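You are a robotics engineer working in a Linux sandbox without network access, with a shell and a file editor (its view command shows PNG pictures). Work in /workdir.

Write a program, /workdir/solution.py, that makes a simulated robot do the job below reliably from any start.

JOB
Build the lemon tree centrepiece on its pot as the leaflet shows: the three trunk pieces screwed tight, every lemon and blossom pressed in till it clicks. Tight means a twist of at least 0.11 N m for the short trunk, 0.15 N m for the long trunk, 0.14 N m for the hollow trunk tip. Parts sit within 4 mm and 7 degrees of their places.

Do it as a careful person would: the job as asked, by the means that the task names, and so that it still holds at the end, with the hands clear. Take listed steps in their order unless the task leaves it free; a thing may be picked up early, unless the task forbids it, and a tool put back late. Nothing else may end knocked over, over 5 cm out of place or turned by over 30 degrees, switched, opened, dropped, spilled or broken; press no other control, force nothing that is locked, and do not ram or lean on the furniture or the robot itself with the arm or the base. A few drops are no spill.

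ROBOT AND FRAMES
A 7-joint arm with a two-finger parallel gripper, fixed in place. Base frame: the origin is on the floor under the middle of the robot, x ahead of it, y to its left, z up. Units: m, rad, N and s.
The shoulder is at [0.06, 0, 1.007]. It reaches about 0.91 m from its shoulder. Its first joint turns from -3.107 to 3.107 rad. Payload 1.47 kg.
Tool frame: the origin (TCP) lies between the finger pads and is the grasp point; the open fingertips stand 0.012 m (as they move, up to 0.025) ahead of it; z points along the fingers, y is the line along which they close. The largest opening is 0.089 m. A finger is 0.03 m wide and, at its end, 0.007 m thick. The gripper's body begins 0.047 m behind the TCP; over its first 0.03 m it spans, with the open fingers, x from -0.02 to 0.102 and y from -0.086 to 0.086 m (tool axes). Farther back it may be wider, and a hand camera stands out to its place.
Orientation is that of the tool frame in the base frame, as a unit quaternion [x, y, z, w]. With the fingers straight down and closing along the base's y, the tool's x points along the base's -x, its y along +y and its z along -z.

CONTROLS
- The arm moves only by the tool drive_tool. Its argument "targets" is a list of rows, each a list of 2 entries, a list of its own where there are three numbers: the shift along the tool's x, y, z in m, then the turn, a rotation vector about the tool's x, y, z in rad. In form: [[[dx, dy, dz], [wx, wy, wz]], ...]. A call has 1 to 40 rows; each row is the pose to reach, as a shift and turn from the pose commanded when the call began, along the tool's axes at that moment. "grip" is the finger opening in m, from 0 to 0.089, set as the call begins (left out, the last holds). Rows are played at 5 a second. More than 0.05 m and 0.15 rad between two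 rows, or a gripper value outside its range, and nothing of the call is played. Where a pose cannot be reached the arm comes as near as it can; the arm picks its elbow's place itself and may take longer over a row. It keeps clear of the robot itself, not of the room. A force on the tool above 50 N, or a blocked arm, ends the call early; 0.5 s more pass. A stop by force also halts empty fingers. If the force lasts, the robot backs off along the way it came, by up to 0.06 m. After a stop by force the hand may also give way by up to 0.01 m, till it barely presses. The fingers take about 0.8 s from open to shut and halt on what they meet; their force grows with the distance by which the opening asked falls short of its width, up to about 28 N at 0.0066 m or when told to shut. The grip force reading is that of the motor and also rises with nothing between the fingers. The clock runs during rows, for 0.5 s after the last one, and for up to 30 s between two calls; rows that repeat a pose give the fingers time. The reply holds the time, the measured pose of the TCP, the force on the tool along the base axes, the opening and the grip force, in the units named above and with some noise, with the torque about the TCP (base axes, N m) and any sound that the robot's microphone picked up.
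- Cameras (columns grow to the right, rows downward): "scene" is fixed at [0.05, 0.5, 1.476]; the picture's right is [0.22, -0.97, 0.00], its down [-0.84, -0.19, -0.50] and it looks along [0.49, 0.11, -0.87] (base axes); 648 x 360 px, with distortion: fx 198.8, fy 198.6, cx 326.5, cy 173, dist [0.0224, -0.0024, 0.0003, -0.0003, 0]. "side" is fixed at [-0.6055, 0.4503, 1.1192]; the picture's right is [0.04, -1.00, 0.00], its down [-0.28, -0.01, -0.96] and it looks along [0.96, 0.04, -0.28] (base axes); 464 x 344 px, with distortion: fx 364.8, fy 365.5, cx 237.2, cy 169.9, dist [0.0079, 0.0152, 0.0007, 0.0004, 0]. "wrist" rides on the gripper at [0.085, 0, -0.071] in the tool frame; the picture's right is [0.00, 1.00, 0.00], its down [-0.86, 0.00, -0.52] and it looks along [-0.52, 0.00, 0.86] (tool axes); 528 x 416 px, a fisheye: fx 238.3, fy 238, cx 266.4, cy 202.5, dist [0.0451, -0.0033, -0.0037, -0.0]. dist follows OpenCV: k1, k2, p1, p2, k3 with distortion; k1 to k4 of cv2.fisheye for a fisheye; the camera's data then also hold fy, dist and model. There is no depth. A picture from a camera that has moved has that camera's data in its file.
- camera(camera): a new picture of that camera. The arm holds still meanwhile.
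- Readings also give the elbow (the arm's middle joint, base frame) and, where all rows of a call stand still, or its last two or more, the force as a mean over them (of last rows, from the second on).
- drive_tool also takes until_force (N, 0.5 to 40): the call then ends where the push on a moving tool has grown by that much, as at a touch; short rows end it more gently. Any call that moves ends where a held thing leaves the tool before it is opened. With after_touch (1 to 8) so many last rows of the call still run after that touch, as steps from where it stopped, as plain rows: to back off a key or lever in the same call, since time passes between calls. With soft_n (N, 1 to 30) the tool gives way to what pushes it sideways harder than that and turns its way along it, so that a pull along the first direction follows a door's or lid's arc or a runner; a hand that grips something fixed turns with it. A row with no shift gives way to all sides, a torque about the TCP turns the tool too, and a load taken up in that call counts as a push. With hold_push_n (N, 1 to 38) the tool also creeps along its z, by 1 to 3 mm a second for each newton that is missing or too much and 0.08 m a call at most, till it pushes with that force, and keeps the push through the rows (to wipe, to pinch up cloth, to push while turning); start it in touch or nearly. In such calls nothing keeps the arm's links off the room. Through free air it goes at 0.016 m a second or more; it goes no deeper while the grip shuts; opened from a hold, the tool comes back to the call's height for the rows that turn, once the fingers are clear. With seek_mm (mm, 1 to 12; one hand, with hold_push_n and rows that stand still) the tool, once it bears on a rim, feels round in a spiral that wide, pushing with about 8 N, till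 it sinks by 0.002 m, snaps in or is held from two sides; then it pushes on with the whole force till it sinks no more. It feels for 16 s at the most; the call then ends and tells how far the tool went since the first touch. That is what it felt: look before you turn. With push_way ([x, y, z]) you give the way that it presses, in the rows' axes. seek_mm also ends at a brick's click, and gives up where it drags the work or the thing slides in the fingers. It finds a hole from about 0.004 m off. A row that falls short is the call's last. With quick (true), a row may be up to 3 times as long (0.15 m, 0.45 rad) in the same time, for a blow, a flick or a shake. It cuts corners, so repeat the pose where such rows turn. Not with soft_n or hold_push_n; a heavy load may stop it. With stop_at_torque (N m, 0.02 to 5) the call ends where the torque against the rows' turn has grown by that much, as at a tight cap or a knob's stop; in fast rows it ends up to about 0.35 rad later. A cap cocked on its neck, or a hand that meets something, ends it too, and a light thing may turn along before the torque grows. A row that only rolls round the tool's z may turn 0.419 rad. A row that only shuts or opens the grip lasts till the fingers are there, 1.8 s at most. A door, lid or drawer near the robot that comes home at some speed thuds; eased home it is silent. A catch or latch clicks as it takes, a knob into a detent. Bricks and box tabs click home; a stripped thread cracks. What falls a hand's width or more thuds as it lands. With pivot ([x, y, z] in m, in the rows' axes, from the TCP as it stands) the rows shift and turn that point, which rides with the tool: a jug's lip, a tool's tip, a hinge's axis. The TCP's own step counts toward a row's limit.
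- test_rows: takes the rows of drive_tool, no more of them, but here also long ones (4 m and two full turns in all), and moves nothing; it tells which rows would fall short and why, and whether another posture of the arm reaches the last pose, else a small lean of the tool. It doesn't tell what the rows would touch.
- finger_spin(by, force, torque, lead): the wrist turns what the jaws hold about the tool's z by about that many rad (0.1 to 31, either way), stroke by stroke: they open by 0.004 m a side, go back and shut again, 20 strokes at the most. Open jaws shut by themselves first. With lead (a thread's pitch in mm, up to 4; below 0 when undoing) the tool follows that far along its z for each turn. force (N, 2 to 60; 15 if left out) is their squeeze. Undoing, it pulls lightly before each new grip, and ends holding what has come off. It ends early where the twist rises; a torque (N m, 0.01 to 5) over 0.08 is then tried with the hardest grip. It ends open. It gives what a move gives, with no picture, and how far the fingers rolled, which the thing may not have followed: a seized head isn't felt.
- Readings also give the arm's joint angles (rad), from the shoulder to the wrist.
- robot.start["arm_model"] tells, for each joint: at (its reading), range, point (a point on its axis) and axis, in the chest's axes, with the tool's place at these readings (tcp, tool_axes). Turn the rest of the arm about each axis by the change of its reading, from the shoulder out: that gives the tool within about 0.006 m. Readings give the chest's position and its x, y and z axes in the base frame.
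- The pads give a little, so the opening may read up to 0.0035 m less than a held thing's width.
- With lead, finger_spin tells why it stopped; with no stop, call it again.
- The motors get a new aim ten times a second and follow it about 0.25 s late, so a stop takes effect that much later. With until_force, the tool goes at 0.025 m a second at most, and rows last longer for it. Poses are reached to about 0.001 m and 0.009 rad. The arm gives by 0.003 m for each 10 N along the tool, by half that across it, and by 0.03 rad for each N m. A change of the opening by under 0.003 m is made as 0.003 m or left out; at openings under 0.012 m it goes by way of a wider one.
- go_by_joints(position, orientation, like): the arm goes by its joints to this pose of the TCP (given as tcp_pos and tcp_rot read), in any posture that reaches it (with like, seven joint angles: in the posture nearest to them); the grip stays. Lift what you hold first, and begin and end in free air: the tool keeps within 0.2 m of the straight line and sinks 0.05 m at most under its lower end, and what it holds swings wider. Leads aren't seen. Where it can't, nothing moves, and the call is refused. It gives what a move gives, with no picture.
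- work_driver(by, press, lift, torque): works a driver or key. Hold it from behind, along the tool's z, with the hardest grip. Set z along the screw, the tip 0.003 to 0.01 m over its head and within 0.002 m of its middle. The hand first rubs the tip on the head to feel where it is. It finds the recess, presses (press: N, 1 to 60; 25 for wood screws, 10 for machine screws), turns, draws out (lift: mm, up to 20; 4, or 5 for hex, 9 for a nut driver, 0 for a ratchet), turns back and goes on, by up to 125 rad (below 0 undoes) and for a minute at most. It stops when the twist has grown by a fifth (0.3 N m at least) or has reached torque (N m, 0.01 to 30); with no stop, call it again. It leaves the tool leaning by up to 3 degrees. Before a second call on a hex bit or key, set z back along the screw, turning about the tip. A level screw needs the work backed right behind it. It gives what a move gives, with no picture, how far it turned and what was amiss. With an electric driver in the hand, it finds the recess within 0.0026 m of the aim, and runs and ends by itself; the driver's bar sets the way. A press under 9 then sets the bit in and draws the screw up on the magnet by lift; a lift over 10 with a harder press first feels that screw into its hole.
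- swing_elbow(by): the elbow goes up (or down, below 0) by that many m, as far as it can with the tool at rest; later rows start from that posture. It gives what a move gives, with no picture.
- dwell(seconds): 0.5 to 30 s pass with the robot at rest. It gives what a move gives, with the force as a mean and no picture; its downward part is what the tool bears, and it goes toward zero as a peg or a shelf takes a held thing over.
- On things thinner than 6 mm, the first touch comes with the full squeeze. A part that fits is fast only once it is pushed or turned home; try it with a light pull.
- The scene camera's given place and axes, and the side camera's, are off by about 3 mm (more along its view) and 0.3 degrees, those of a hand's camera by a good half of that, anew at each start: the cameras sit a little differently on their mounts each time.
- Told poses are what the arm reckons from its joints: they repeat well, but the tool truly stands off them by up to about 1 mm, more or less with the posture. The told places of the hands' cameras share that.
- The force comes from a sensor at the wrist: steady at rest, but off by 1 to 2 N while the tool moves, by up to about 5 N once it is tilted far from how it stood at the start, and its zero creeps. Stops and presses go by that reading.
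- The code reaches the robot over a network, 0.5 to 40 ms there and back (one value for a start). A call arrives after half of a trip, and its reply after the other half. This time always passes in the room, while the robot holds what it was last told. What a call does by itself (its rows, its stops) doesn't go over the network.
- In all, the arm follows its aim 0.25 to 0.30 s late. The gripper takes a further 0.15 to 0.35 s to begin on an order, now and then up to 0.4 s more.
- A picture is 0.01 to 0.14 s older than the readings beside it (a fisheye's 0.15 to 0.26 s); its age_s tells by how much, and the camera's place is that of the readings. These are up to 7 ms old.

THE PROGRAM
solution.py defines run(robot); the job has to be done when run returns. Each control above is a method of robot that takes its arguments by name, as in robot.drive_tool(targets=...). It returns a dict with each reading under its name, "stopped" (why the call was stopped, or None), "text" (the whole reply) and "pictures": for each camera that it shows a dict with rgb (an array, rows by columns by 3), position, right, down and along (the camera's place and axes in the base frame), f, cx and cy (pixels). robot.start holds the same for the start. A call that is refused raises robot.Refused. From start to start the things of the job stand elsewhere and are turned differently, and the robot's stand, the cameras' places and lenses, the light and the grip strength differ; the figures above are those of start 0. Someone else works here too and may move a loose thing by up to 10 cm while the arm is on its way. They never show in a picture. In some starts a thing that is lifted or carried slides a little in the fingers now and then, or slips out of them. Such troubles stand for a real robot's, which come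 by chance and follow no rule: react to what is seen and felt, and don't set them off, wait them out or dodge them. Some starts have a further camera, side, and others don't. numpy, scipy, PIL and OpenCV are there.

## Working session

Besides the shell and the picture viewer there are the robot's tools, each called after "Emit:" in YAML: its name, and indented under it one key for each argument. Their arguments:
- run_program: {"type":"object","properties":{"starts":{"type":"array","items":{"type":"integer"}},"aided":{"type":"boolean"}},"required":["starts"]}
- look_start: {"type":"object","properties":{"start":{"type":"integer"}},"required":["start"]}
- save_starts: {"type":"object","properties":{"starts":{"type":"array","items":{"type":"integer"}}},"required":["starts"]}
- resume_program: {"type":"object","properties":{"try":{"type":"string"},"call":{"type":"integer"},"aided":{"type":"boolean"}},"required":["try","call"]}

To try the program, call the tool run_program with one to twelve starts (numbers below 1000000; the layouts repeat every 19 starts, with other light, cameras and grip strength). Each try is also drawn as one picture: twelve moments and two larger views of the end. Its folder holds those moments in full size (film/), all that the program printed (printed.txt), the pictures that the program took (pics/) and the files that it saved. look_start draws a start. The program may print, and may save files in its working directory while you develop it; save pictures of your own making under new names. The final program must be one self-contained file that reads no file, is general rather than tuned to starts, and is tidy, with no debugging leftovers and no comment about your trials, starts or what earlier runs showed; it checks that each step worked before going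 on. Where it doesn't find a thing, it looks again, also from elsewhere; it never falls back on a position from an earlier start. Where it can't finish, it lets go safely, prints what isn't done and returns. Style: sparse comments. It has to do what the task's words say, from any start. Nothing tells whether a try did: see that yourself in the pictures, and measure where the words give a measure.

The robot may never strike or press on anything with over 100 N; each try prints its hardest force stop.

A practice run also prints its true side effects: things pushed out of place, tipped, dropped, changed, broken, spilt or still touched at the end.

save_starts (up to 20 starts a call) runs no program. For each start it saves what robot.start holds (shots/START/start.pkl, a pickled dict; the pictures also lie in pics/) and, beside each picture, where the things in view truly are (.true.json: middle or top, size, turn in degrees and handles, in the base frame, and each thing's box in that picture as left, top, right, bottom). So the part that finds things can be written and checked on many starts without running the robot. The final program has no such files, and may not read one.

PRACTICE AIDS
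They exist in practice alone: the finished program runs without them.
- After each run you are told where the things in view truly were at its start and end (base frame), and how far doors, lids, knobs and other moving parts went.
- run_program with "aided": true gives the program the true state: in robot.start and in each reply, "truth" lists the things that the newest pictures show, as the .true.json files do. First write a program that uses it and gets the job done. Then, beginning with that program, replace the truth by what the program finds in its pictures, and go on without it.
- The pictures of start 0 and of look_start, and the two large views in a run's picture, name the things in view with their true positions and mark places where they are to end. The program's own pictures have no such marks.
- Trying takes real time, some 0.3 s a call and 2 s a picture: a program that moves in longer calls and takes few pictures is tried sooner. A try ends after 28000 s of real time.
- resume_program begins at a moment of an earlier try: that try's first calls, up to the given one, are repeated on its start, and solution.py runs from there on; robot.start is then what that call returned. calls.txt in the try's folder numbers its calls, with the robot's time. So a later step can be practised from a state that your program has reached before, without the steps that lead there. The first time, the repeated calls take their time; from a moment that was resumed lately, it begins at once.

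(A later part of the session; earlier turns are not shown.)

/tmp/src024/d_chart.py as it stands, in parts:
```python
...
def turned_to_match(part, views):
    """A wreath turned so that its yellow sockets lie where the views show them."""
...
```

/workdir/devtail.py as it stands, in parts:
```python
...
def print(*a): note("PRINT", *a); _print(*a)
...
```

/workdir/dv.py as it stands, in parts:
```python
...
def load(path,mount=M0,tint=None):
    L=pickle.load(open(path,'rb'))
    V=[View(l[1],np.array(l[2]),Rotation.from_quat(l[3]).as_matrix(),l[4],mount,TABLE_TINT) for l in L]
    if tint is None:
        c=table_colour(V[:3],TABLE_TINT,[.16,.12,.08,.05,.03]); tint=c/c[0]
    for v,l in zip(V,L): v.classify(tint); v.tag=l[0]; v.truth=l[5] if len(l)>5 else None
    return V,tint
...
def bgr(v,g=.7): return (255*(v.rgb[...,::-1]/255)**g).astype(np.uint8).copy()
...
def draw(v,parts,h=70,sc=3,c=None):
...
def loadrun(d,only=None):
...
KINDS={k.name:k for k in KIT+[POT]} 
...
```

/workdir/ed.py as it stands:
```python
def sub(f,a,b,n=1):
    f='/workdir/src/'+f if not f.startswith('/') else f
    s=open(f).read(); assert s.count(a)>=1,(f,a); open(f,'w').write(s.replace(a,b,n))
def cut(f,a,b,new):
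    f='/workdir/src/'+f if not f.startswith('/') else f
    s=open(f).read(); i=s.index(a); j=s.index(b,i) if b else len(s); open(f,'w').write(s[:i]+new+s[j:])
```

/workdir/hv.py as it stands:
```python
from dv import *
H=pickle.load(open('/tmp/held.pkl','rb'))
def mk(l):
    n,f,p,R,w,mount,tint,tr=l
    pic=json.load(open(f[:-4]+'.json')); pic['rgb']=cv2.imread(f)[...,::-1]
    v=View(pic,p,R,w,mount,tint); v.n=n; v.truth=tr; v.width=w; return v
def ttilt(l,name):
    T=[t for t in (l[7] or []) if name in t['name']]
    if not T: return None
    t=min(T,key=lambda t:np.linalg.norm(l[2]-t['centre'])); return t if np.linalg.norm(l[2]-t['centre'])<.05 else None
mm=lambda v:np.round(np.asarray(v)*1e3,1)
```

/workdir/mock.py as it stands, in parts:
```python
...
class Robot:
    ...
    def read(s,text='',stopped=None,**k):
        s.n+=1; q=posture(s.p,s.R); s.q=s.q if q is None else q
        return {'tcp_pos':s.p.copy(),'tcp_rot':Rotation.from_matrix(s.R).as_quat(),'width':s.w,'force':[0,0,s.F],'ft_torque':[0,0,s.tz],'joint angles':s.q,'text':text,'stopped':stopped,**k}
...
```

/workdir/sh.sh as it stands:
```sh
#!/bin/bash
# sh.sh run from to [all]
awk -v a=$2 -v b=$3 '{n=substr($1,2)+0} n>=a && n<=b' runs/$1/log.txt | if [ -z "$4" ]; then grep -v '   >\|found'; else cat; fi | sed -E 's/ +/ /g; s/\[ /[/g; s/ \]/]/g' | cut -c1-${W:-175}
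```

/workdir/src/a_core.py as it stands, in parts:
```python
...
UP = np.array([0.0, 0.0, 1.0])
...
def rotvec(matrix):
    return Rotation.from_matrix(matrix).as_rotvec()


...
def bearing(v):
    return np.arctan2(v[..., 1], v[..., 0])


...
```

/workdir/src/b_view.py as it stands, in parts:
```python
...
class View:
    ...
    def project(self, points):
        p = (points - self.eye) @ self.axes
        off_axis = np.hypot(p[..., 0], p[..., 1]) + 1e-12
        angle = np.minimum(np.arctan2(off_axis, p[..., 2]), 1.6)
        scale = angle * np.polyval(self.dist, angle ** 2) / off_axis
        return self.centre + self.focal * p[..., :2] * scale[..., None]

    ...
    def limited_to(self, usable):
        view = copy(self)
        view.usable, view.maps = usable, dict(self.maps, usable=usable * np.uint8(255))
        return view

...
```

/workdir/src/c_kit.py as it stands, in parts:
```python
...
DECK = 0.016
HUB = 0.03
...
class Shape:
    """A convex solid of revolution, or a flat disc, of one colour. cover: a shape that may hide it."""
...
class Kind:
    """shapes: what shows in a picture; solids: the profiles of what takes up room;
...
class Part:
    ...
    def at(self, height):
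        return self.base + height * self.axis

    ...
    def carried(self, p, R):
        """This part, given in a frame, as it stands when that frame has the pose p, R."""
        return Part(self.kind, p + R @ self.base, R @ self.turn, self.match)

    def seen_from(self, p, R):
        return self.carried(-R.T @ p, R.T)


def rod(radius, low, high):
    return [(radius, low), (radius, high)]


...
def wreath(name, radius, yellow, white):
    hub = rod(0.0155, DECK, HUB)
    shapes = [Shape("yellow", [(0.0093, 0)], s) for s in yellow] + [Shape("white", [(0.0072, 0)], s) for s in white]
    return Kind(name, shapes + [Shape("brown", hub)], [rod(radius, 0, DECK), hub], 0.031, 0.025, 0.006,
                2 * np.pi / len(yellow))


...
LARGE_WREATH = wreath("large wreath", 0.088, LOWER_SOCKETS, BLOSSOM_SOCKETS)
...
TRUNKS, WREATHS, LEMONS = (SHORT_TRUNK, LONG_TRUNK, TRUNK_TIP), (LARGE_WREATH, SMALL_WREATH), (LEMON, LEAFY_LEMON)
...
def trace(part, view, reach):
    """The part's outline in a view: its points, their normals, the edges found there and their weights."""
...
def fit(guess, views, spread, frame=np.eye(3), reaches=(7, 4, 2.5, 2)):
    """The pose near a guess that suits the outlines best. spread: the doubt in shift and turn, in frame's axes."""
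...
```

View /workdir/v/a.png

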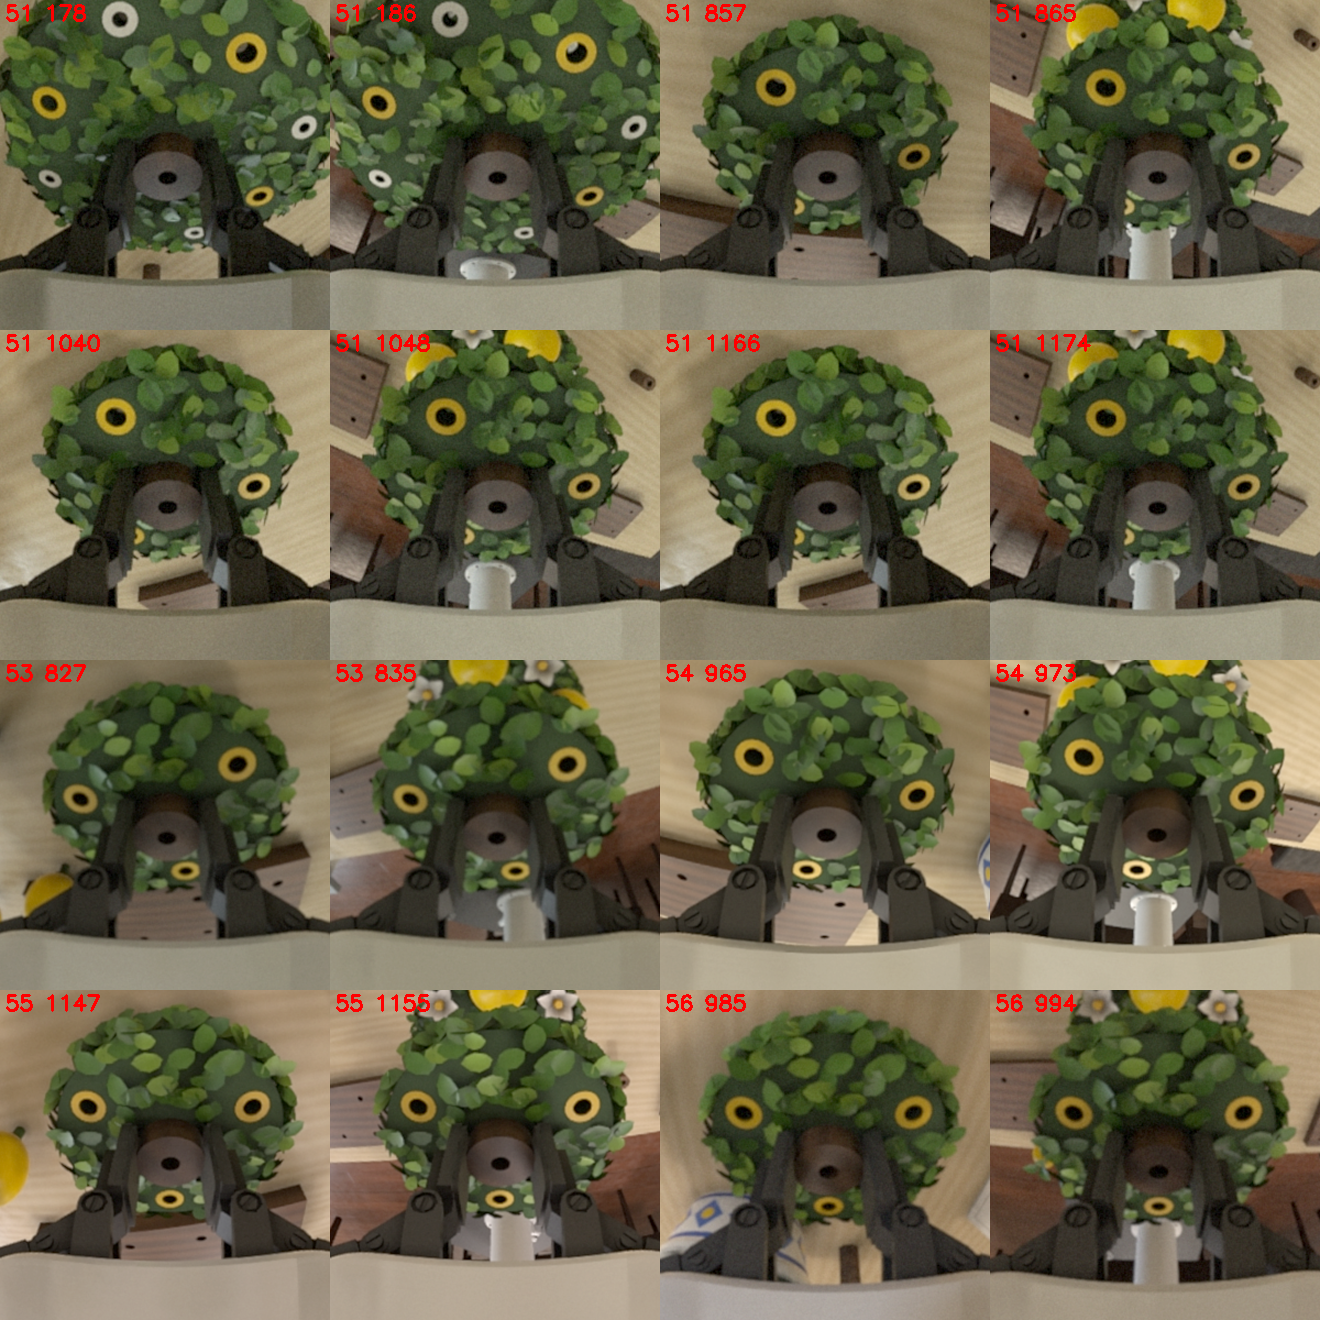

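```bash
cd /workdir && python3 - <<'E'
from ed import *
sub('c_kit.py','''    return Kind(name, shapes + [Shape("brown", hub)], [rod(radius, 0, DECK), hub], 0.031, 0.025, 0.006,
                2 * np.pi / len(yellow))''','''    shapes += [Shape("brown", hub), Shape("dark", [(0.0045, HUB)])]
    return Kind(name, shapes, [rod(radius, 0, DECK), hub], 0.031, 0.025, 0.006, 2 * np.pi / len(yellow))''')
E
cat > /tmp/a.py <<'E'
from hv import *
import re
for c in H:
    K=KINDS[c['kind']]
    if K not in WREATHS or ('024' not in c['run']) : continue
    meta={m[0]:m for m in pickle.load(open(c['run']+'/meta.pkl','rb'))}
    V=list(loadrun(c['run'],(c['n0']+1,c['looks'][0][0]-1)).values())
    g=Part(K,c['base']); g=turned_to_match(g,V); g=fit(g,V,[.004,.004,.002,0,0,.05])
    h0=g.seen_from(c['grip'],c['lastR']); s=''
    for l in c['looks'][:3]:
        view=mk(l); guess, close = h0.carried(view.tcp, view.tool), view.limited_to(view.round_fingers)
        for nm,sp,re_ in (('firm',[.0003,.0003,.0003,.004,.006,.01],(3,2,2)),('free',[.002,.0005,.004,.03,.04,.02],(12,7,4,2.5,2))):
            f=fit(guess,[close],sp,view.tool,reaches=re_)
            if l is c['looks'][0] or nm=='free': s+=' %s %.2f'%(mm(f.seen_from(view.tcp,view.tool).base-h0.base),f.match)
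        s+=' %s'%mm(view.tool.T@rotvec(f.turn@guess.turn.T))[:2].astype(int)
    P,N,Ee,W=trace(Part(Kind('h',[K.shapes[-1]],K.solids),f.base,f.turn),close,2); r=((Ee-close.project(f.base+P@f.turn.T))*N).sum(1)
    print(c['run'][-2:],c['n0'],c['kind'][:5],mm(g.base-c['base']),'%.2f'%g.match,s,'hole %.2f %.2f'%(W.mean(),r.mean()))
E
python3 -c "exec(open('/tmp/a.py').read())" | sed -E 's/ +/ /g; s/\[ /[/g; s/ \]/]/g'
```

```text
51 160 large [-0. 0. -0.1] 0.65 [0. -0.2 -0.1] 0.51 [-0.1 -0.1 -0.1] 0.51 [-6 -8] [-0.1 -0.1 -0.1] 0.48 [-6 -8] [-0.1 -0.1 -0.1] 0.47 [-6 -8] hole 0.99 -0.47
51 833 small [0.5 -0. 0.9] 0.52 [-0.2 -0.1 -0.1] 0.30 [-0.7 0.4 1.2] 0.36 [-17 24] [-0.7 0.7 0.9] 0.26 [-25 19] [-0.7 0.7 0.9] 0.26 [-27 19] hole 0.99 -0.23
51 1013 small [0.4 -0.1 0.7] 0.49 [0.1 -0. 0.3] 0.24 [-1.9 -1.1 3.5] 0.34 [15 -36] [0.4 1. 1.] 0.29 [-34 19] [0.5 0.9 1.1] 0.28 [-30 24] hole 1.00 -0.25
51 1141 small [0.3 -0.2 0.8] 0.51 [0.1 -0.1 0.2] 0.23 [-0.9 -0.6 1.2] 0.25 [10 -1] [0. 0.7 1.] 0.26 [-28 18] [0.1 0.7 1.] 0.26 [-26 18] hole 1.00 -0.24
52 343 large [0.1 0. -0.1] 0.69 [-0.3 0.5 0.2] 0.54 [-0.4 0.7 0.4] 0.53 [-8 -3] [-0.4 0.7 0.4] 0.53 [-8 -2] [-0.4 0.7 0.4] 0.52 [-8 -2] hole 0.99 -0.59
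53 153 large [0. -0. -0.1] 0.69 [0. 0. -0.1] 0.49 [0. -0. -0.1] 0.49 [5 -4] [-0.1 -0.1 -0.1] 0.48 [8 -5] [-0.1 -0.1 -0.1] 0.49 [8 -5] hole 0.99 -0.61
53 804 small [0.4 0.4 0.6] 0.56 [-0.2 0.2 0.1] 0.42 [-0.8 0.3 0.7] 0.38 [0 -7] [-0.8 0.3 0.6] 0.39 [1 -6] [-0.8 0.3 0.6] 0.38 [0 -6] hole 1.00 -0.51
54 266 large [0.1 0.1 -0.2] 0.60 [-0.1 -0. -0.1] 0.46 [-0.4 0.1 -0.2] 0.48 [-11 -12] [-0.3 0. 3.5] 0.43 [-7 -4] [-0.4 0.1 3.4] 0.45 [-9 -9] hole 0.99 -0.53
54 941 small [0.4 0. 0.6] 0.49 [0.1 0.2 0.1] 0.23 [-0.1 1.1 1.9] 0.37 [-17 31] [-0.4 1.5 0.7] 0.39 [-30 2] [-0.3 1.6 0.7] 0.38 [-31 5] hole 1.00 -0.27
55 308 large [0. -0. -0.1] 0.67 [-0.1 0.2 0.] 0.42 [-0.1 0.3 0.1] 0.41 [-5 3] [-0.1 0.2 0.4] 0.36 [-1 10] [-0.1 0.2 0.5] 0.36 [-1 10] hole 1.00 -0.36
55 1122 small [0.4 -0.5 0.8] 0.58 [-0.2 0. -0.2] 0.34 [-1.7 0.3 0.9] 0.36 [-7 3] [-1.7 0.4 0.7] 0.40 [-20 5] [-1.8 0.4 0.9] 0.35 [-15 4] hole 0.99 -0.28
56 199 large [-0. 0. -0.] 0.58 [0.1 0.1 0.] 0.38 [0.1 0.2 0.1] 0.39 [-1 4] [0.1 0.1 -0.] 0.48 [-1 1] [0. 0.1 -0.] 0.47 [-2 1] hole 1.00 -0.32
56 963 small [0.1 0.3 0.6] 0.60 [-0.2 0.1 0.1] 0.53 [-0.4 0.1 0.3] 0.53 [-3 -2] [-0.4 0.1 0.3] 0.44 [-9 0] [-0.6 0.1 0.4] 0.45 [-1 -2] hole 1.00 -0.14
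61 231 large [0. 0. -0.] 0.59 [-0.1 0. 0.1] 0.41 [-0.2 0.1 0.1] 0.40 [-7 -2] [-0.2 0.1 0.1] 0.43 [-5 -1] [-0.2 0.1 0.] 0.48 [-5 -3] hole 1.00 -0.26
61 875 small [0.3 0.4 0.9] 0.61 [0. -0.1 0.2] 0.42 [-1.1 -0.1 1.3] 0.40 [-1 -6] [-0.8 0.6 0.7] 0.41 [-23 -5] [-0.9 0.5 1.2] 0.42 [-21 4] hole 1.00 -0.12
62 361 large [-0. 0. -0.1] 0.61 [0.2 0.4 -0.] 0.43 [0.2 0.4 -0.1] 0.43 [-9 -6] [0.3 0.3 -0.] 0.51 [-5 -3] [0.3 0.4 -0.1] 0.50 [-4 -2] hole 1.00 -0.02
62 1425 small [1. 0.3 0.6] 0.53 [0. -0.3 0.] 0.40 [-1.1 -0.5 0.9] 0.42 [8 0] [-1.8 0.8 1.1] 0.34 [-37 -26] [-1.7 0.9 1.1] 0.35 [-40 -24] hole 1.00 -0.11
```

```bash
cd /workdir && cat > /tmp/a.py <<'E'
from hv import *
import re
for c in H:
    K=KINDS[c['kind']]
    if K not in WREATHS or ('024' not in c['run']) or c['foot'] is None or c['foot'][2]>.01: continue
    if K is LARGE_WREATH and c['run'][-2:] not in ('53','55','61'): continue
    L=open(c['run']+'/log.txt').read().split('\n'); n1=c['looks'][-1][0]
    l=[l for l in L if 'measure '+c['kind'] in l and int(l.split()[0][1:])>n1][0]; n=int(l.split()[0][1:]); base=np.array(l.split('[')[3].split(']')[0].split(),float)
    V=list(loadrun(c['run'],(n1+1,n)).values())[-3:]
    g=fit(turned_to_match(Part(K,base),V),V,[.004,.004,.002,0,0,.05])
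    s=''
    for sh in [K.shapes[-1]]+[x for x in K.shapes if x.colour=='yellow']:
        k=Kind('h',[Shape(sh.colour,[(sh.profile[0][0],0)])],K.solids); p0=g.base+g.turn@(np.array(sh.offset)+sh.profile[0][1]*UP)
        f=fit(Part(k,p0),V,[.002,.002,.003,0,0,0]); d=(f.base-g.base)@g.turn
        s+=' | r%.1f a%.1f z%.1f m%.2f'%(1e3*np.hypot(*d[:2]),np.degrees(bearing(d)),1e3*d[2],f.match)
    print(c['run'][-2:],c['kind'][:5],len(V),mm(g.base)[2],'%.2f'%g.match,s)
E
python3 -c "exec(open('/tmp/a.py').read())" | sed -E 's/ +/ /g; s/\[ /[/g; s/ \]/]/g'
```

```text
53 large 3 842.1 0.71 | r0.0 a-2.9 z30.0 m0.00 | r63.0 a0.0 z15.8 m0.74 | r62.8 a90.1 z16.1 m0.89 | r62.8 a-179.9 z16.1 m0.81 | r62.9 a-90.0 z15.8 m0.86
53 small 3 931.7 0.57 | r0.0 a169.2 z30.0 m0.00 | r44.0 a-0.0 z15.8 m0.90 | r43.9 a120.0 z16.0 m0.91 | r43.9 a-120.0 z16.0 m0.86
54 small 3 932.0 0.54 | r0.0 a-60.5 z30.0 m0.00 | r43.9 a-0.0 z16.0 m0.90 | r43.9 a119.9 z15.9 m0.91 | r43.8 a-120.0 z16.1 m0.82
55 large 3 842.0 0.64 | r0.0 a25.1 z30.0 m0.00 | r62.8 a0.1 z16.1 m0.71 | r62.7 a90.1 z16.3 m0.74 | r62.6 a180.0 z15.8 m0.78 | r62.7 a-90.3 z16.3 m0.71
55 small 3 932.1 0.55 | r0.0 a-109.8 z30.0 m0.00 | r43.7 a-0.0 z16.0 m0.89 | r43.8 a120.1 z15.8 m0.78 | r43.8 a-120.1 z16.1 m0.90
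56 small 3 931.9 0.61 | r0.0 a-41.2 z30.0 m0.00 | r43.9 a0.0 z15.8 m0.91 | r43.8 a120.0 z15.8 m0.90 | r43.9 a-120.0 z16.2 m0.90
61 large 3 842.5 0.67 | r0.0 a-58.2 z30.0 m0.00 | r63.1 a0.1 z15.9 m0.72 | r62.8 a89.9 z16.2 m0.92 | r62.9 a179.8 z15.8 m0.78 | r62.9 a-90.2 z15.9 m0.67
61 small 3 932.4 0.56 | r0.0 a-143.8 z30.0 m0.00 | r43.7 a-0.1 z16.2 m0.90 | r43.8 a120.0 z16.1 m0.87 | r43.8 a-120.0 z16.2 m0.91
62 small 3 930.4 0.52 | r0.0 a-87.6 z30.0 m0.00 | r43.8 a0.1 z16.0 m0.92 | r43.7 a120.1 z16.2 m0.92 | r43.8 a-120.1 z16.2 m0.92
```

```bash
cd /workdir && cat > /tmp/a.py <<'E'
from hv import *
ims=[]
for c in H:
    K=KINDS[c['kind']]
    if (c['run'][-2:],c['n0']) not in [('51',833),('54',941),('55',1122),('61',231)] : continue
    V=list(loadrun(c['run'],(c['n0']+1,c['looks'][0][0]-1)).values())
    g=Part(K,c['base']); g=turned_to_match(g,V); g=fit(g,V,[.004,.004,.002,0,0,.05])
    h0=g.seen_from(c['grip'],c['lastR']); 
    view=mk(c['looks'][0]); guess, close = h0.carried(view.tcp, view.tool), view.limited_to(view.round_fingers)
    ims.append([draw(V[1],[g],70,3,V[1].project(g.at(.02))),draw(V[2],[g],105,2,V[2].project(g.at(.02))),draw(close,[guess],105,2,close.project(guess.at(.02)))])
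cv2.imwrite('v/a.png',np.vstack([np.hstack([i[k] for i in ims]) for k in range(3)]))
E
python3 -c "exec(open('/tmp/a.py').read())"
```

```text
(no output)
```

View /workdir/v/a.png

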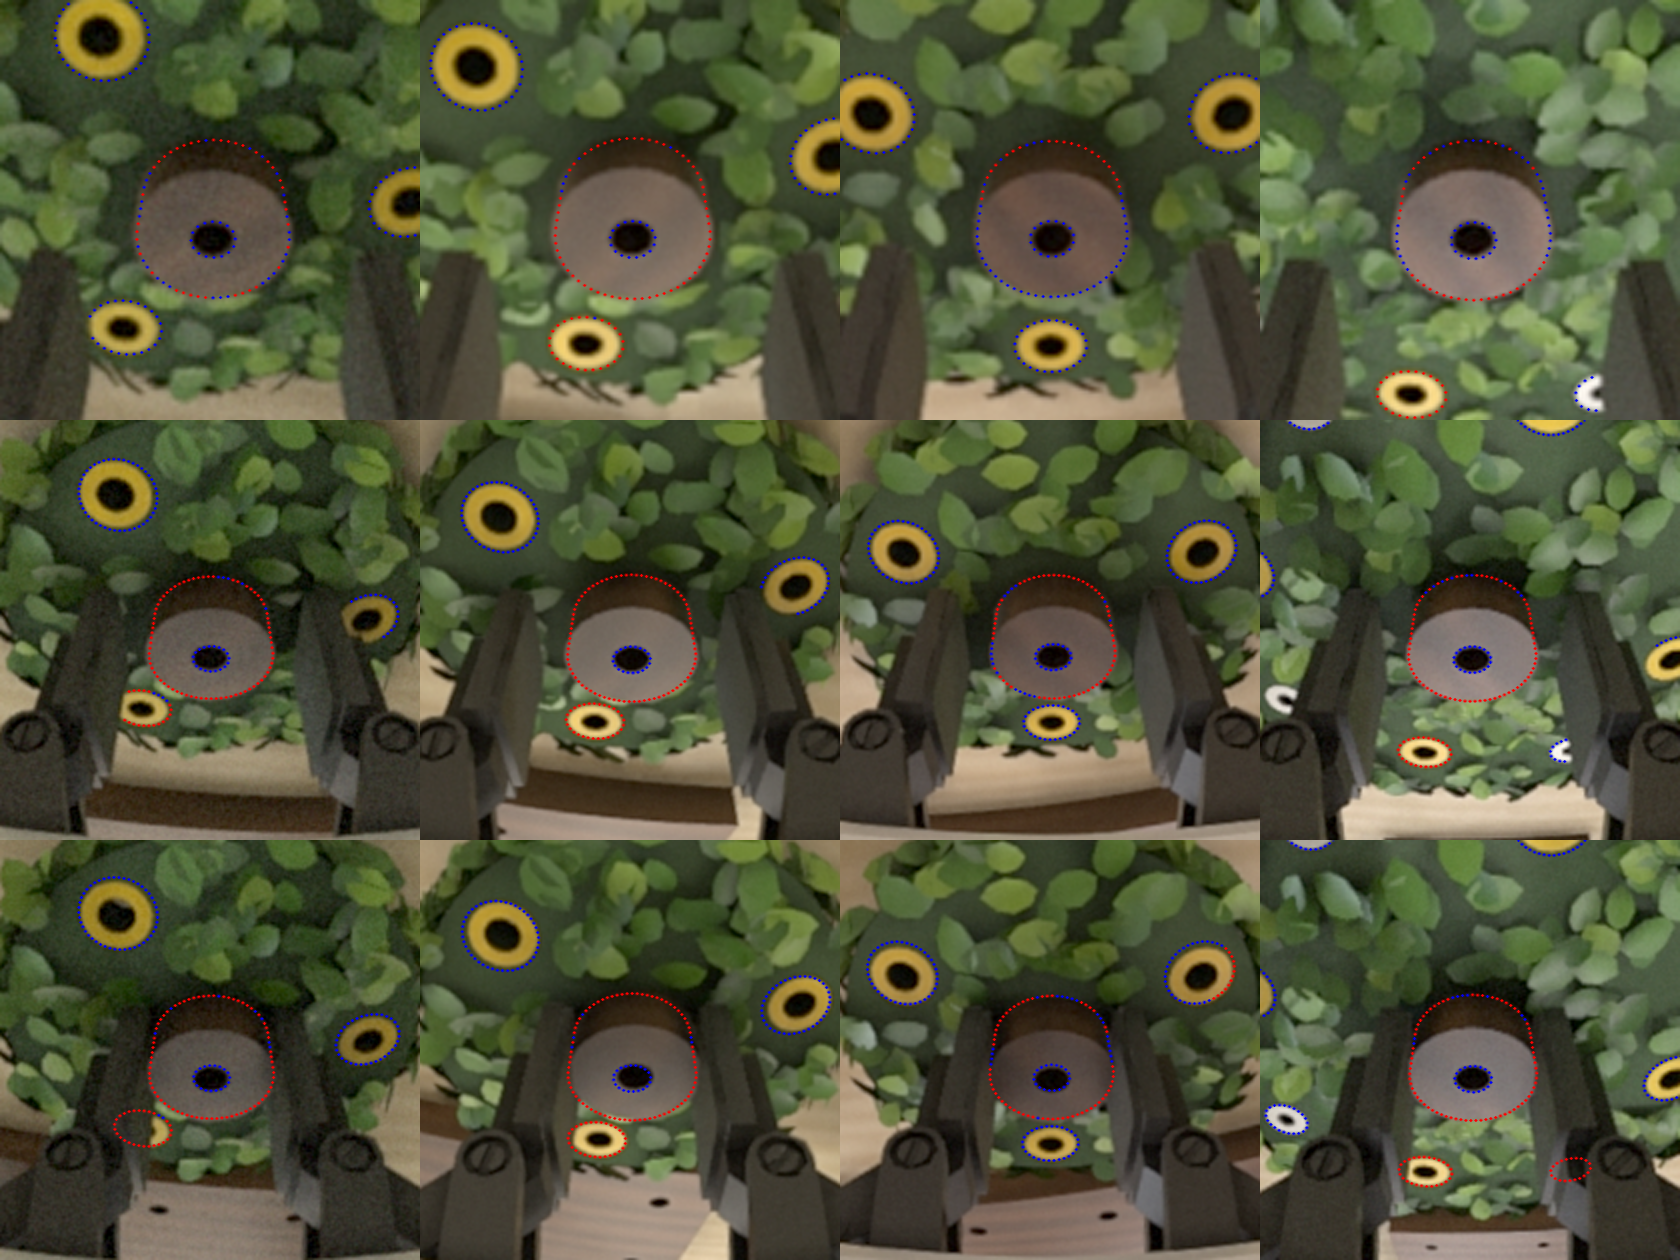

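```bash
cd /workdir && python3 - <<'E'
from ed import *
sub('c_kit.py','''Shape("dark", [(0.0045, HUB)])]''','''Shape("dark", [(0.0043, HUB)])] + [Shape("dark", [(0.0043, 0)], s) for s in yellow]''')
E
./sh.sh 024_start53 1108 1175 | grep -v 'held False' | head -24; echo; ./sh.sh 024_start53 1641 1690 | grep -v 'held False'| head -20;  ./sh.sh 024_start53 1800 2000 | grep -v 'held False' | tail -8; echo; ./sh.sh 024_start55 1862 1900 | grep -v 'held False'
```

```text
#1108 round 11 3 3 [('lemon', array([-33.9, 651.4, 762.5]), np.float32(0.72))]
#1108 plan lemon [-0.0339 0.6514 0.7625] score 0.01 tilt -0.90 entry 0.013
#1108 detours ()
#1113 measure lemon [0.4 -0.2 0.3] [-4.5 -4.6 -2.8] 0.71 [-0.0335 0.6513 0.7629] | true-me [-0.8 0.5 -0.6] tilt 90/88.8
#1113 measure lemon [0.4 -0.2 0.3] [-4.5 -4.6 -2.8] 0.71 [-0.0335 0.6513 0.7629] | true-me [-0.8 0.5 -0.6] tilt 90/88.8
#1118 measure lemon [-1.7 -0.4 -0.4] [14.7 25.4 33.6] 0.61 [-0.0352 0.6509 0.7625] | true-me [0.3 -0.1 0.9] tilt 90/90.5
#1118 measure lemon [-0.2 0.3 -0.1] [0. 16.2 -1.2] 0.66 [-0.0341 0.6517 0.7624] | true-me [-0.2 -0. 0.6] tilt 90/90.0
#1123 measure lemon [-2.2 -0.2 -0.2] [-1.8 4.2 34.] 0.46 [-0.0363 0.6516 0.7623] | true-me [1.4 -0.9 0.8] tilt 90/90.1
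#1123 measure lemon [-0.4 0.3 -0.1] [6. 15.4 2.5] 0.52 [-0.0343 0.6517 0.7624] | true-me [-0.1 -0.1 0.7] tilt 90/90.1
#1127 held True [-0.2 0. -0.1] [0.1 3.8 0.4] 0.42 | true-me [0.3 0.8 0.7] tilt 90/89.9
#1132 held True [0.2 -0. 0.1] [-0. -3.8 -0.4] 0.50 | true-me [1. 1.3 1.] tilt 1/0.1
#1132 measure small wreath [0.6 -0.4 -0.1] [0.1 -0. 29.5] 0.66 [0.4966 0.3006 0.9305] | true-me [1.5 0.4 1.5] tilt 0/0.3
#1137 held True [0.1 0. -0.] [0.1 -0.2 0.6] 0.50 | true-me [0.8 1.3 0.7] tilt 1/0.3
#1137 measure small wreath [-0.4 -0. -0.3] [0.1 -0.1 16.6] 0.79 [0.4962 0.3006 0.9301] | true-me [1.9 0.4 1.9] tilt 0/0.3
#1143 peck 0 [-0.2 0.6 1.3] [-0.5 -0.06 2.87]
#1150 peck 1 [0.3 -0.2 1.3] [-0.41 -0.15 3.51]
#1157 peck 2 [-1.2 0.5 1.3] [-0.05 0.15 2.44]
#1164 peck 3 [-0. -0.1 1.2] [-0.4 -0.12 3.34]
#1171 peck 4 [-0.1 0.4 1.4] [0.12 0.27 2.38]

#1641 plan leafy lemon [0.2261 0.6901 0.7407] score 1.48 tilt -0.00 entry 0.013
#1641 detours ()
#1647 measure leafy lemon [0.8 -0.3 -1.6] [0. 0. 0.] 0.29 [0.2269 0.6898 0.7391] 
#1647 measure leafy lemon [0.8 -0.3 -1.6] [0. 0. 0.] 0.29 [0.2269 0.6898 0.7391] 
#1651 measure leafy lemon [0.4 0.3 0.] [0. 0. 0.] 0.42 [0.2273 0.6901 0.7391] 
#1651 measure leafy lemon [1.2 -0.1 -1.5] [0. 0. 0.] 0.34 [0.2273 0.6899 0.7391] 
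#1656 measure leafy lemon [0.3 0.1 0.3] [0. 0. 0.] 0.55 [0.2276 0.69 0.7395] 
#1656 measure leafy lemon [1.4 -0.2 -1.3] [0. 0. 0.] 0.44 [0.2275 0.6899 0.7394] 
#1664 held True [-0.2 0.1 -0.1] [1.1 2.4 -0.2] 0.33 
#1668 held True [0.1 0.2 0.1] [1.2 -2.3 -0.3] 0.39 
#1668 measure trunk tip [-1.4 1.9 -0.] [-0.1 -0.1 0.] 0.52 [0.4969 0.2999 0.9612] | true-me [1.1 0.1 0.8] tilt 0/0.0
#1672 held True [0.1 -0. 0.1] [-0.1 -1.9 0.] 0.38 
#1672 measure trunk tip [-0.2 0.1 -0.3] [0. 0. 0.] 0.55 [0.4967 0.2999 0.9609] | true-me [1.3 0.1 1.1] tilt 0/0.0
#1679 peck 0 [0. 0.1 -0.2] [-0.08 -0.1 2.77]
#1686 peck 1 [0.3 -0.4 -0.1] [-0.4 -0.4 2.85]
#1923 peck 18 [-1.5 -1. 0.1] [-0.24 -0.53 3.24]
#1930 peck 19 [1.7 0.4 0.1] [-0.43 -0.2 3.17]
#1937 peck 20 [1.9 0. -0.1] [-0.15 -0.22 2.69]
#1945 peck 21 [1. -2. -4.5] [0.59 -0.26 0.38]
#1950 down [1.4 -1.8 1.4] 4.909999999999999
#1956 pressed [1.7 -1.5 -0.1] [-2.33 -1.57 17.35] 1
#1966 PRINT Not done: lemon
#1966 END real 3454 s

#1862 plan leafy lemon [0.6743 -0.1437 0.7389] score 1.48 tilt -0.00 entry 0.013
#1862 detours ()
#1868 measure leafy lemon [-1.4 -0.2 -0.7] [0. 0. 0.] 0.34 [0.6729 -0.1438 0.7382] 
#1868 measure leafy lemon [-1.4 -0.2 -0.7] [0. 0. 0.] 0.34 [0.6729 -0.1438 0.7382] 
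#1873 measure leafy lemon [0.3 -0.1 0.2] [0. 0. 0.] 0.62 [0.6732 -0.1439 0.7384] 
#1873 measure leafy lemon [-1.3 -0.1 -1.] [0. 0. 0.] 0.47 [0.673 -0.1438 0.738] 
#1876 measure leafy lemon [0.1 -0.6 1.7] [0. 0. 0.] 0.57 [0.6732 -0.1444 0.7397] 
#1876 measure leafy lemon [-1. -0.7 0.8] [0. 0. 0.] 0.48 [0.6733 -0.1444 0.7397] 
#1884 held True [-0. 0.3 0.] [2.4 -0.2 0.1] 0.36 
#1888 held True [-0.8 0.2 1.3] [0.7 -12.6 0.] 0.45 
#1888 measure trunk tip [-0.7 -1.5 -0.] [0.1 -0. -0.] 0.60 [0.3708 -0.3561 0.9618] | true-me [0.2 0.1 0.2] tilt 0/0.0
#1892 held True [-0. 0. -0.] [0.2 0.5 -0.2] 0.47 
#1892 measure trunk tip [0.1 0.1 0.1] [0.1 -0.1 0.] 0.64 [0.3709 -0.356 0.962] | true-me [0.1 0. 0.] tilt 0/0.0
#1900 peck 0 [0.3 0.2 -1.7] [-0.08 0.05 2.46]
```

```bash
cd /workdir && grep "measure small wreath\|measure trunk tip\|twists\|pressed\|plan" runs/024_start53/log.txt | awk '{n=substr($1,2)+0} n>=880' | sed -E 's/ +/ /g; s/\[ /[/g; s/ \]/]/g' | cut -c1-150 | head -40; cat > /tmp/a.py <<'E'
from hv import *
V=loadrun('024_start53',(960,1600)); ims=[]
print([(v.n,[t['yaw'] for t in v.truth if 'small leaf' in t['name']]) for v in V.values()][::3])
for n in (1132,1137):
    ims.append(bgr(V[n]))
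V=loadrun('024_start55',(1888,1892))
ims+=[bgr(v) for v in V.values()]
cv2.imwrite('v/a.png',np.vstack([np.hstack(ims[:2]),np.hstack(ims[2:])]))
E
python3 -c "exec(open('/tmp/a.py').read())"
```

```text
#889 measure small wreath [-0.5 -0.1 0.4] [-0. 0.1 0.5] 0.59 [0.4968 0.3008 0.9313] | true-me [0.3 0.2 0.7] tilt 0/0.3
#889 plan trunk tip [0.7491 -0.0235 0.7391] score 1.33 tilt -0.00 entry 0.016
#895 measure trunk tip [0.1 -0.3 -0.2] [0. 0. 0.] 0.91 [0.7493 -0.0239 0.7389] | true-me [0.7 -0.1 1.1] tilt 0/0.0
#895 measure trunk tip [0.1 -0.3 -0.2] [0. 0. 0.] 0.91 [0.7493 -0.0239 0.7389] | true-me [0.7 -0.1 1.1] tilt 0/0.0
#900 measure trunk tip [-0.3 0.2 -0.4] [0. 0. 0.] 0.92 [0.7489 -0.0237 0.7385] | true-me [1.1 -0.3 1.5] tilt 0/0.0
#900 measure trunk tip [0.2 -0.2 -0.1] [0. 0. 0.] 0.95 [0.7493 -0.0237 0.7389] | true-me [0.7 -0.3 1.1] tilt 0/0.0
#903 measure trunk tip [-0.2 -0.2 0.2] [0. 0. 0.] 0.75 [0.7491 -0.024 0.7392] | true-me [0.9 -0. 0.8] tilt 0/0.0
#903 measure trunk tip [0.2 -0.3 0.2] [0. 0. 0.] 0.88 [0.7494 -0.0239 0.7393] | true-me [0.6 -0.1 0.7] tilt 0/0.0
#915 measure small wreath [-0.5 -0. -1.1] [0.1 -0.2 1.] 0.72 [0.4963 0.3007 0.9302] | true-me [0.8 0.3 1.8] tilt 0/0.3
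#919 measure small wreath [-0.2 -0.2 -0.6] [0.1 -0.1 0.6] 0.65 [0.496 0.3005 0.9297] | true-me [1. 0.5 2.3] tilt 0/0.3
#954 twists [0.1 0.13 0.1 0.13 0.11 0.12 0.11 0.09 0.08 0.04 0.08 0.17]
#969 twists [0.15 0.17 0.23 0.18 0.17 0.15 0.2 0.13 0.16 0.12 0.1 0.09]
#975 twists [0.2 0.22 0.28]
#989 measure small wreath [0.7 0.2 1.4] [0. -0. -31.6] 0.56 [0.4968 0.3007 0.9311] | true-me [1.3 0.3 0.9] tilt 0/0.3
#989 measure trunk tip [-0.3 0.2 1.5] [-0.1 0. 0.] 0.53 [0.4971 0.3002 0.9612] | true-me [0.9 -0.2 0.8] tilt 0/0.0
#989 plan lemon [0.325 0.6347 0.7405] score 1.46 tilt -0.00 entry 0.013
#1016 measure small wreath [-0.2 0.1 -0.2] [0. -0. -0.] 0.65 [0.4962 0.301 0.9309] | true-me [1.8 -0. 1.1] tilt 0/0.3
#1021 measure small wreath [-0.2 -0. -0.3] [0. 0. -1.] 0.77 [0.496 0.301 0.9306] | true-me [2.1 0. 1.4] tilt 0/0.3
#1043 pressed [1.2 0.2 -0.6] [-3.54 -2.02 20.41] 1
#1049 plan lemon [0.1022 0.6013 0.7399] score 1.43 tilt -0.00 entry 0.013
#1108 plan lemon [-0.0339 0.6514 0.7625] score 0.01 tilt -0.90 entry 0.013
#1132 measure small wreath [0.6 -0.4 -0.1] [0.1 -0. 29.5] 0.66 [0.4966 0.3006 0.9305] | true-me [1.5 0.4 1.5] tilt 0/0.3
#1137 measure small wreath [-0.4 -0. -0.3] [0.1 -0.1 16.6] 0.79 [0.4962 0.3006 0.9301] | true-me [1.9 0.4 1.9] tilt 0/0.3
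#1251 measure small wreath [0.4 0.7 -0.1] [0. -0. -5.2] 0.69 [0.4966 0.3012 0.93] | true-me [1.4 -0.2 2.] tilt 0/0.3
#1256 measure small wreath [-0.3 -0.6 -0.2] [0.1 -0. 7.7] 0.73 [0.4963 0.3006 0.9299] | true-me [1.8 0.4 2.1] tilt 0/0.3
#1457 plan lemon [0.2246 0.5403 0.7405] score 1.34 tilt -0.00 entry 0.013
#1491 plan lemon [0.6565 0.3183 0.759] score 0.07 tilt -1.20 entry 0.013
#1571 plan lemon [0.5472 0.1106 0.7398] score 1.42 tilt -0.00 entry 0.013
#1598 measure small wreath [1.3 -1.6 -0.] [0.1 0. -25.] 0.66 [0.4976 0.299 0.9298] | true-me [0.5 2. 2.2] tilt 0/0.3
#1603 measure small wreath [0.1 -0.3 -0.3] [-0. -0. -0.5] 0.75 [0.4977 0.2987 0.9295] | true-me [0.4 2.3 2.5] tilt 0/0.3
#1635 pressed [0.6 2. 0.7] [-2.76 -0.67 17.05] 1
#1641 plan leafy lemon [0.2261 0.6901 0.7407] score 1.48 tilt -0.00 entry 0.013
#1668 measure trunk tip [-1.4 1.9 -0.] [-0.1 -0.1 0.] 0.52 [0.4969 0.2999 0.9612] | true-me [1.1 0.1 0.8] tilt 0/0.0
#1672 measure trunk tip [-0.2 0.1 -0.3] [0. 0. 0.] 0.55 [0.4967 0.2999 0.9609] | true-me [1.3 0.1 1.1] tilt 0/0.0
#1789 measure trunk tip [0. 0.2 -0.1] [-0. -0. -0.] 0.54 [0.4968 0.3002 0.9608] | true-me [1.2 -0.2 1.2] tilt 0/0.0
#1793 measure trunk tip [0. -0.2 -0.1] [0. -0. -0.] 0.56 [0.4968 0.2999 0.9607] | true-me [1.2 0.1 1.3] tilt 0/0.0
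#1956 pressed [1.7 -1.5 -0.1] [-2.33 -1.57 17.35] 1
[(981, [-49.0]), (995, [-49.0]), (1011, [-49.0]), (1055, [-49.0]), (1070, [-49.0]), (1082, [-49.0]), (1094, [-49.0]), (1108, [-49.0]), (1123, [-49.0]), (1137, [-49.0]), (1452, [-49.0]), (1473, [-49.0]), (1487, [-49.0]), (1502, [-49.0]), (1520, [-49.0]), (1543, [-49.0]), (1555, [-49.0]), (1567, [-49.0]), (1582, [-49.0]), (1598, [-49.0])]
```

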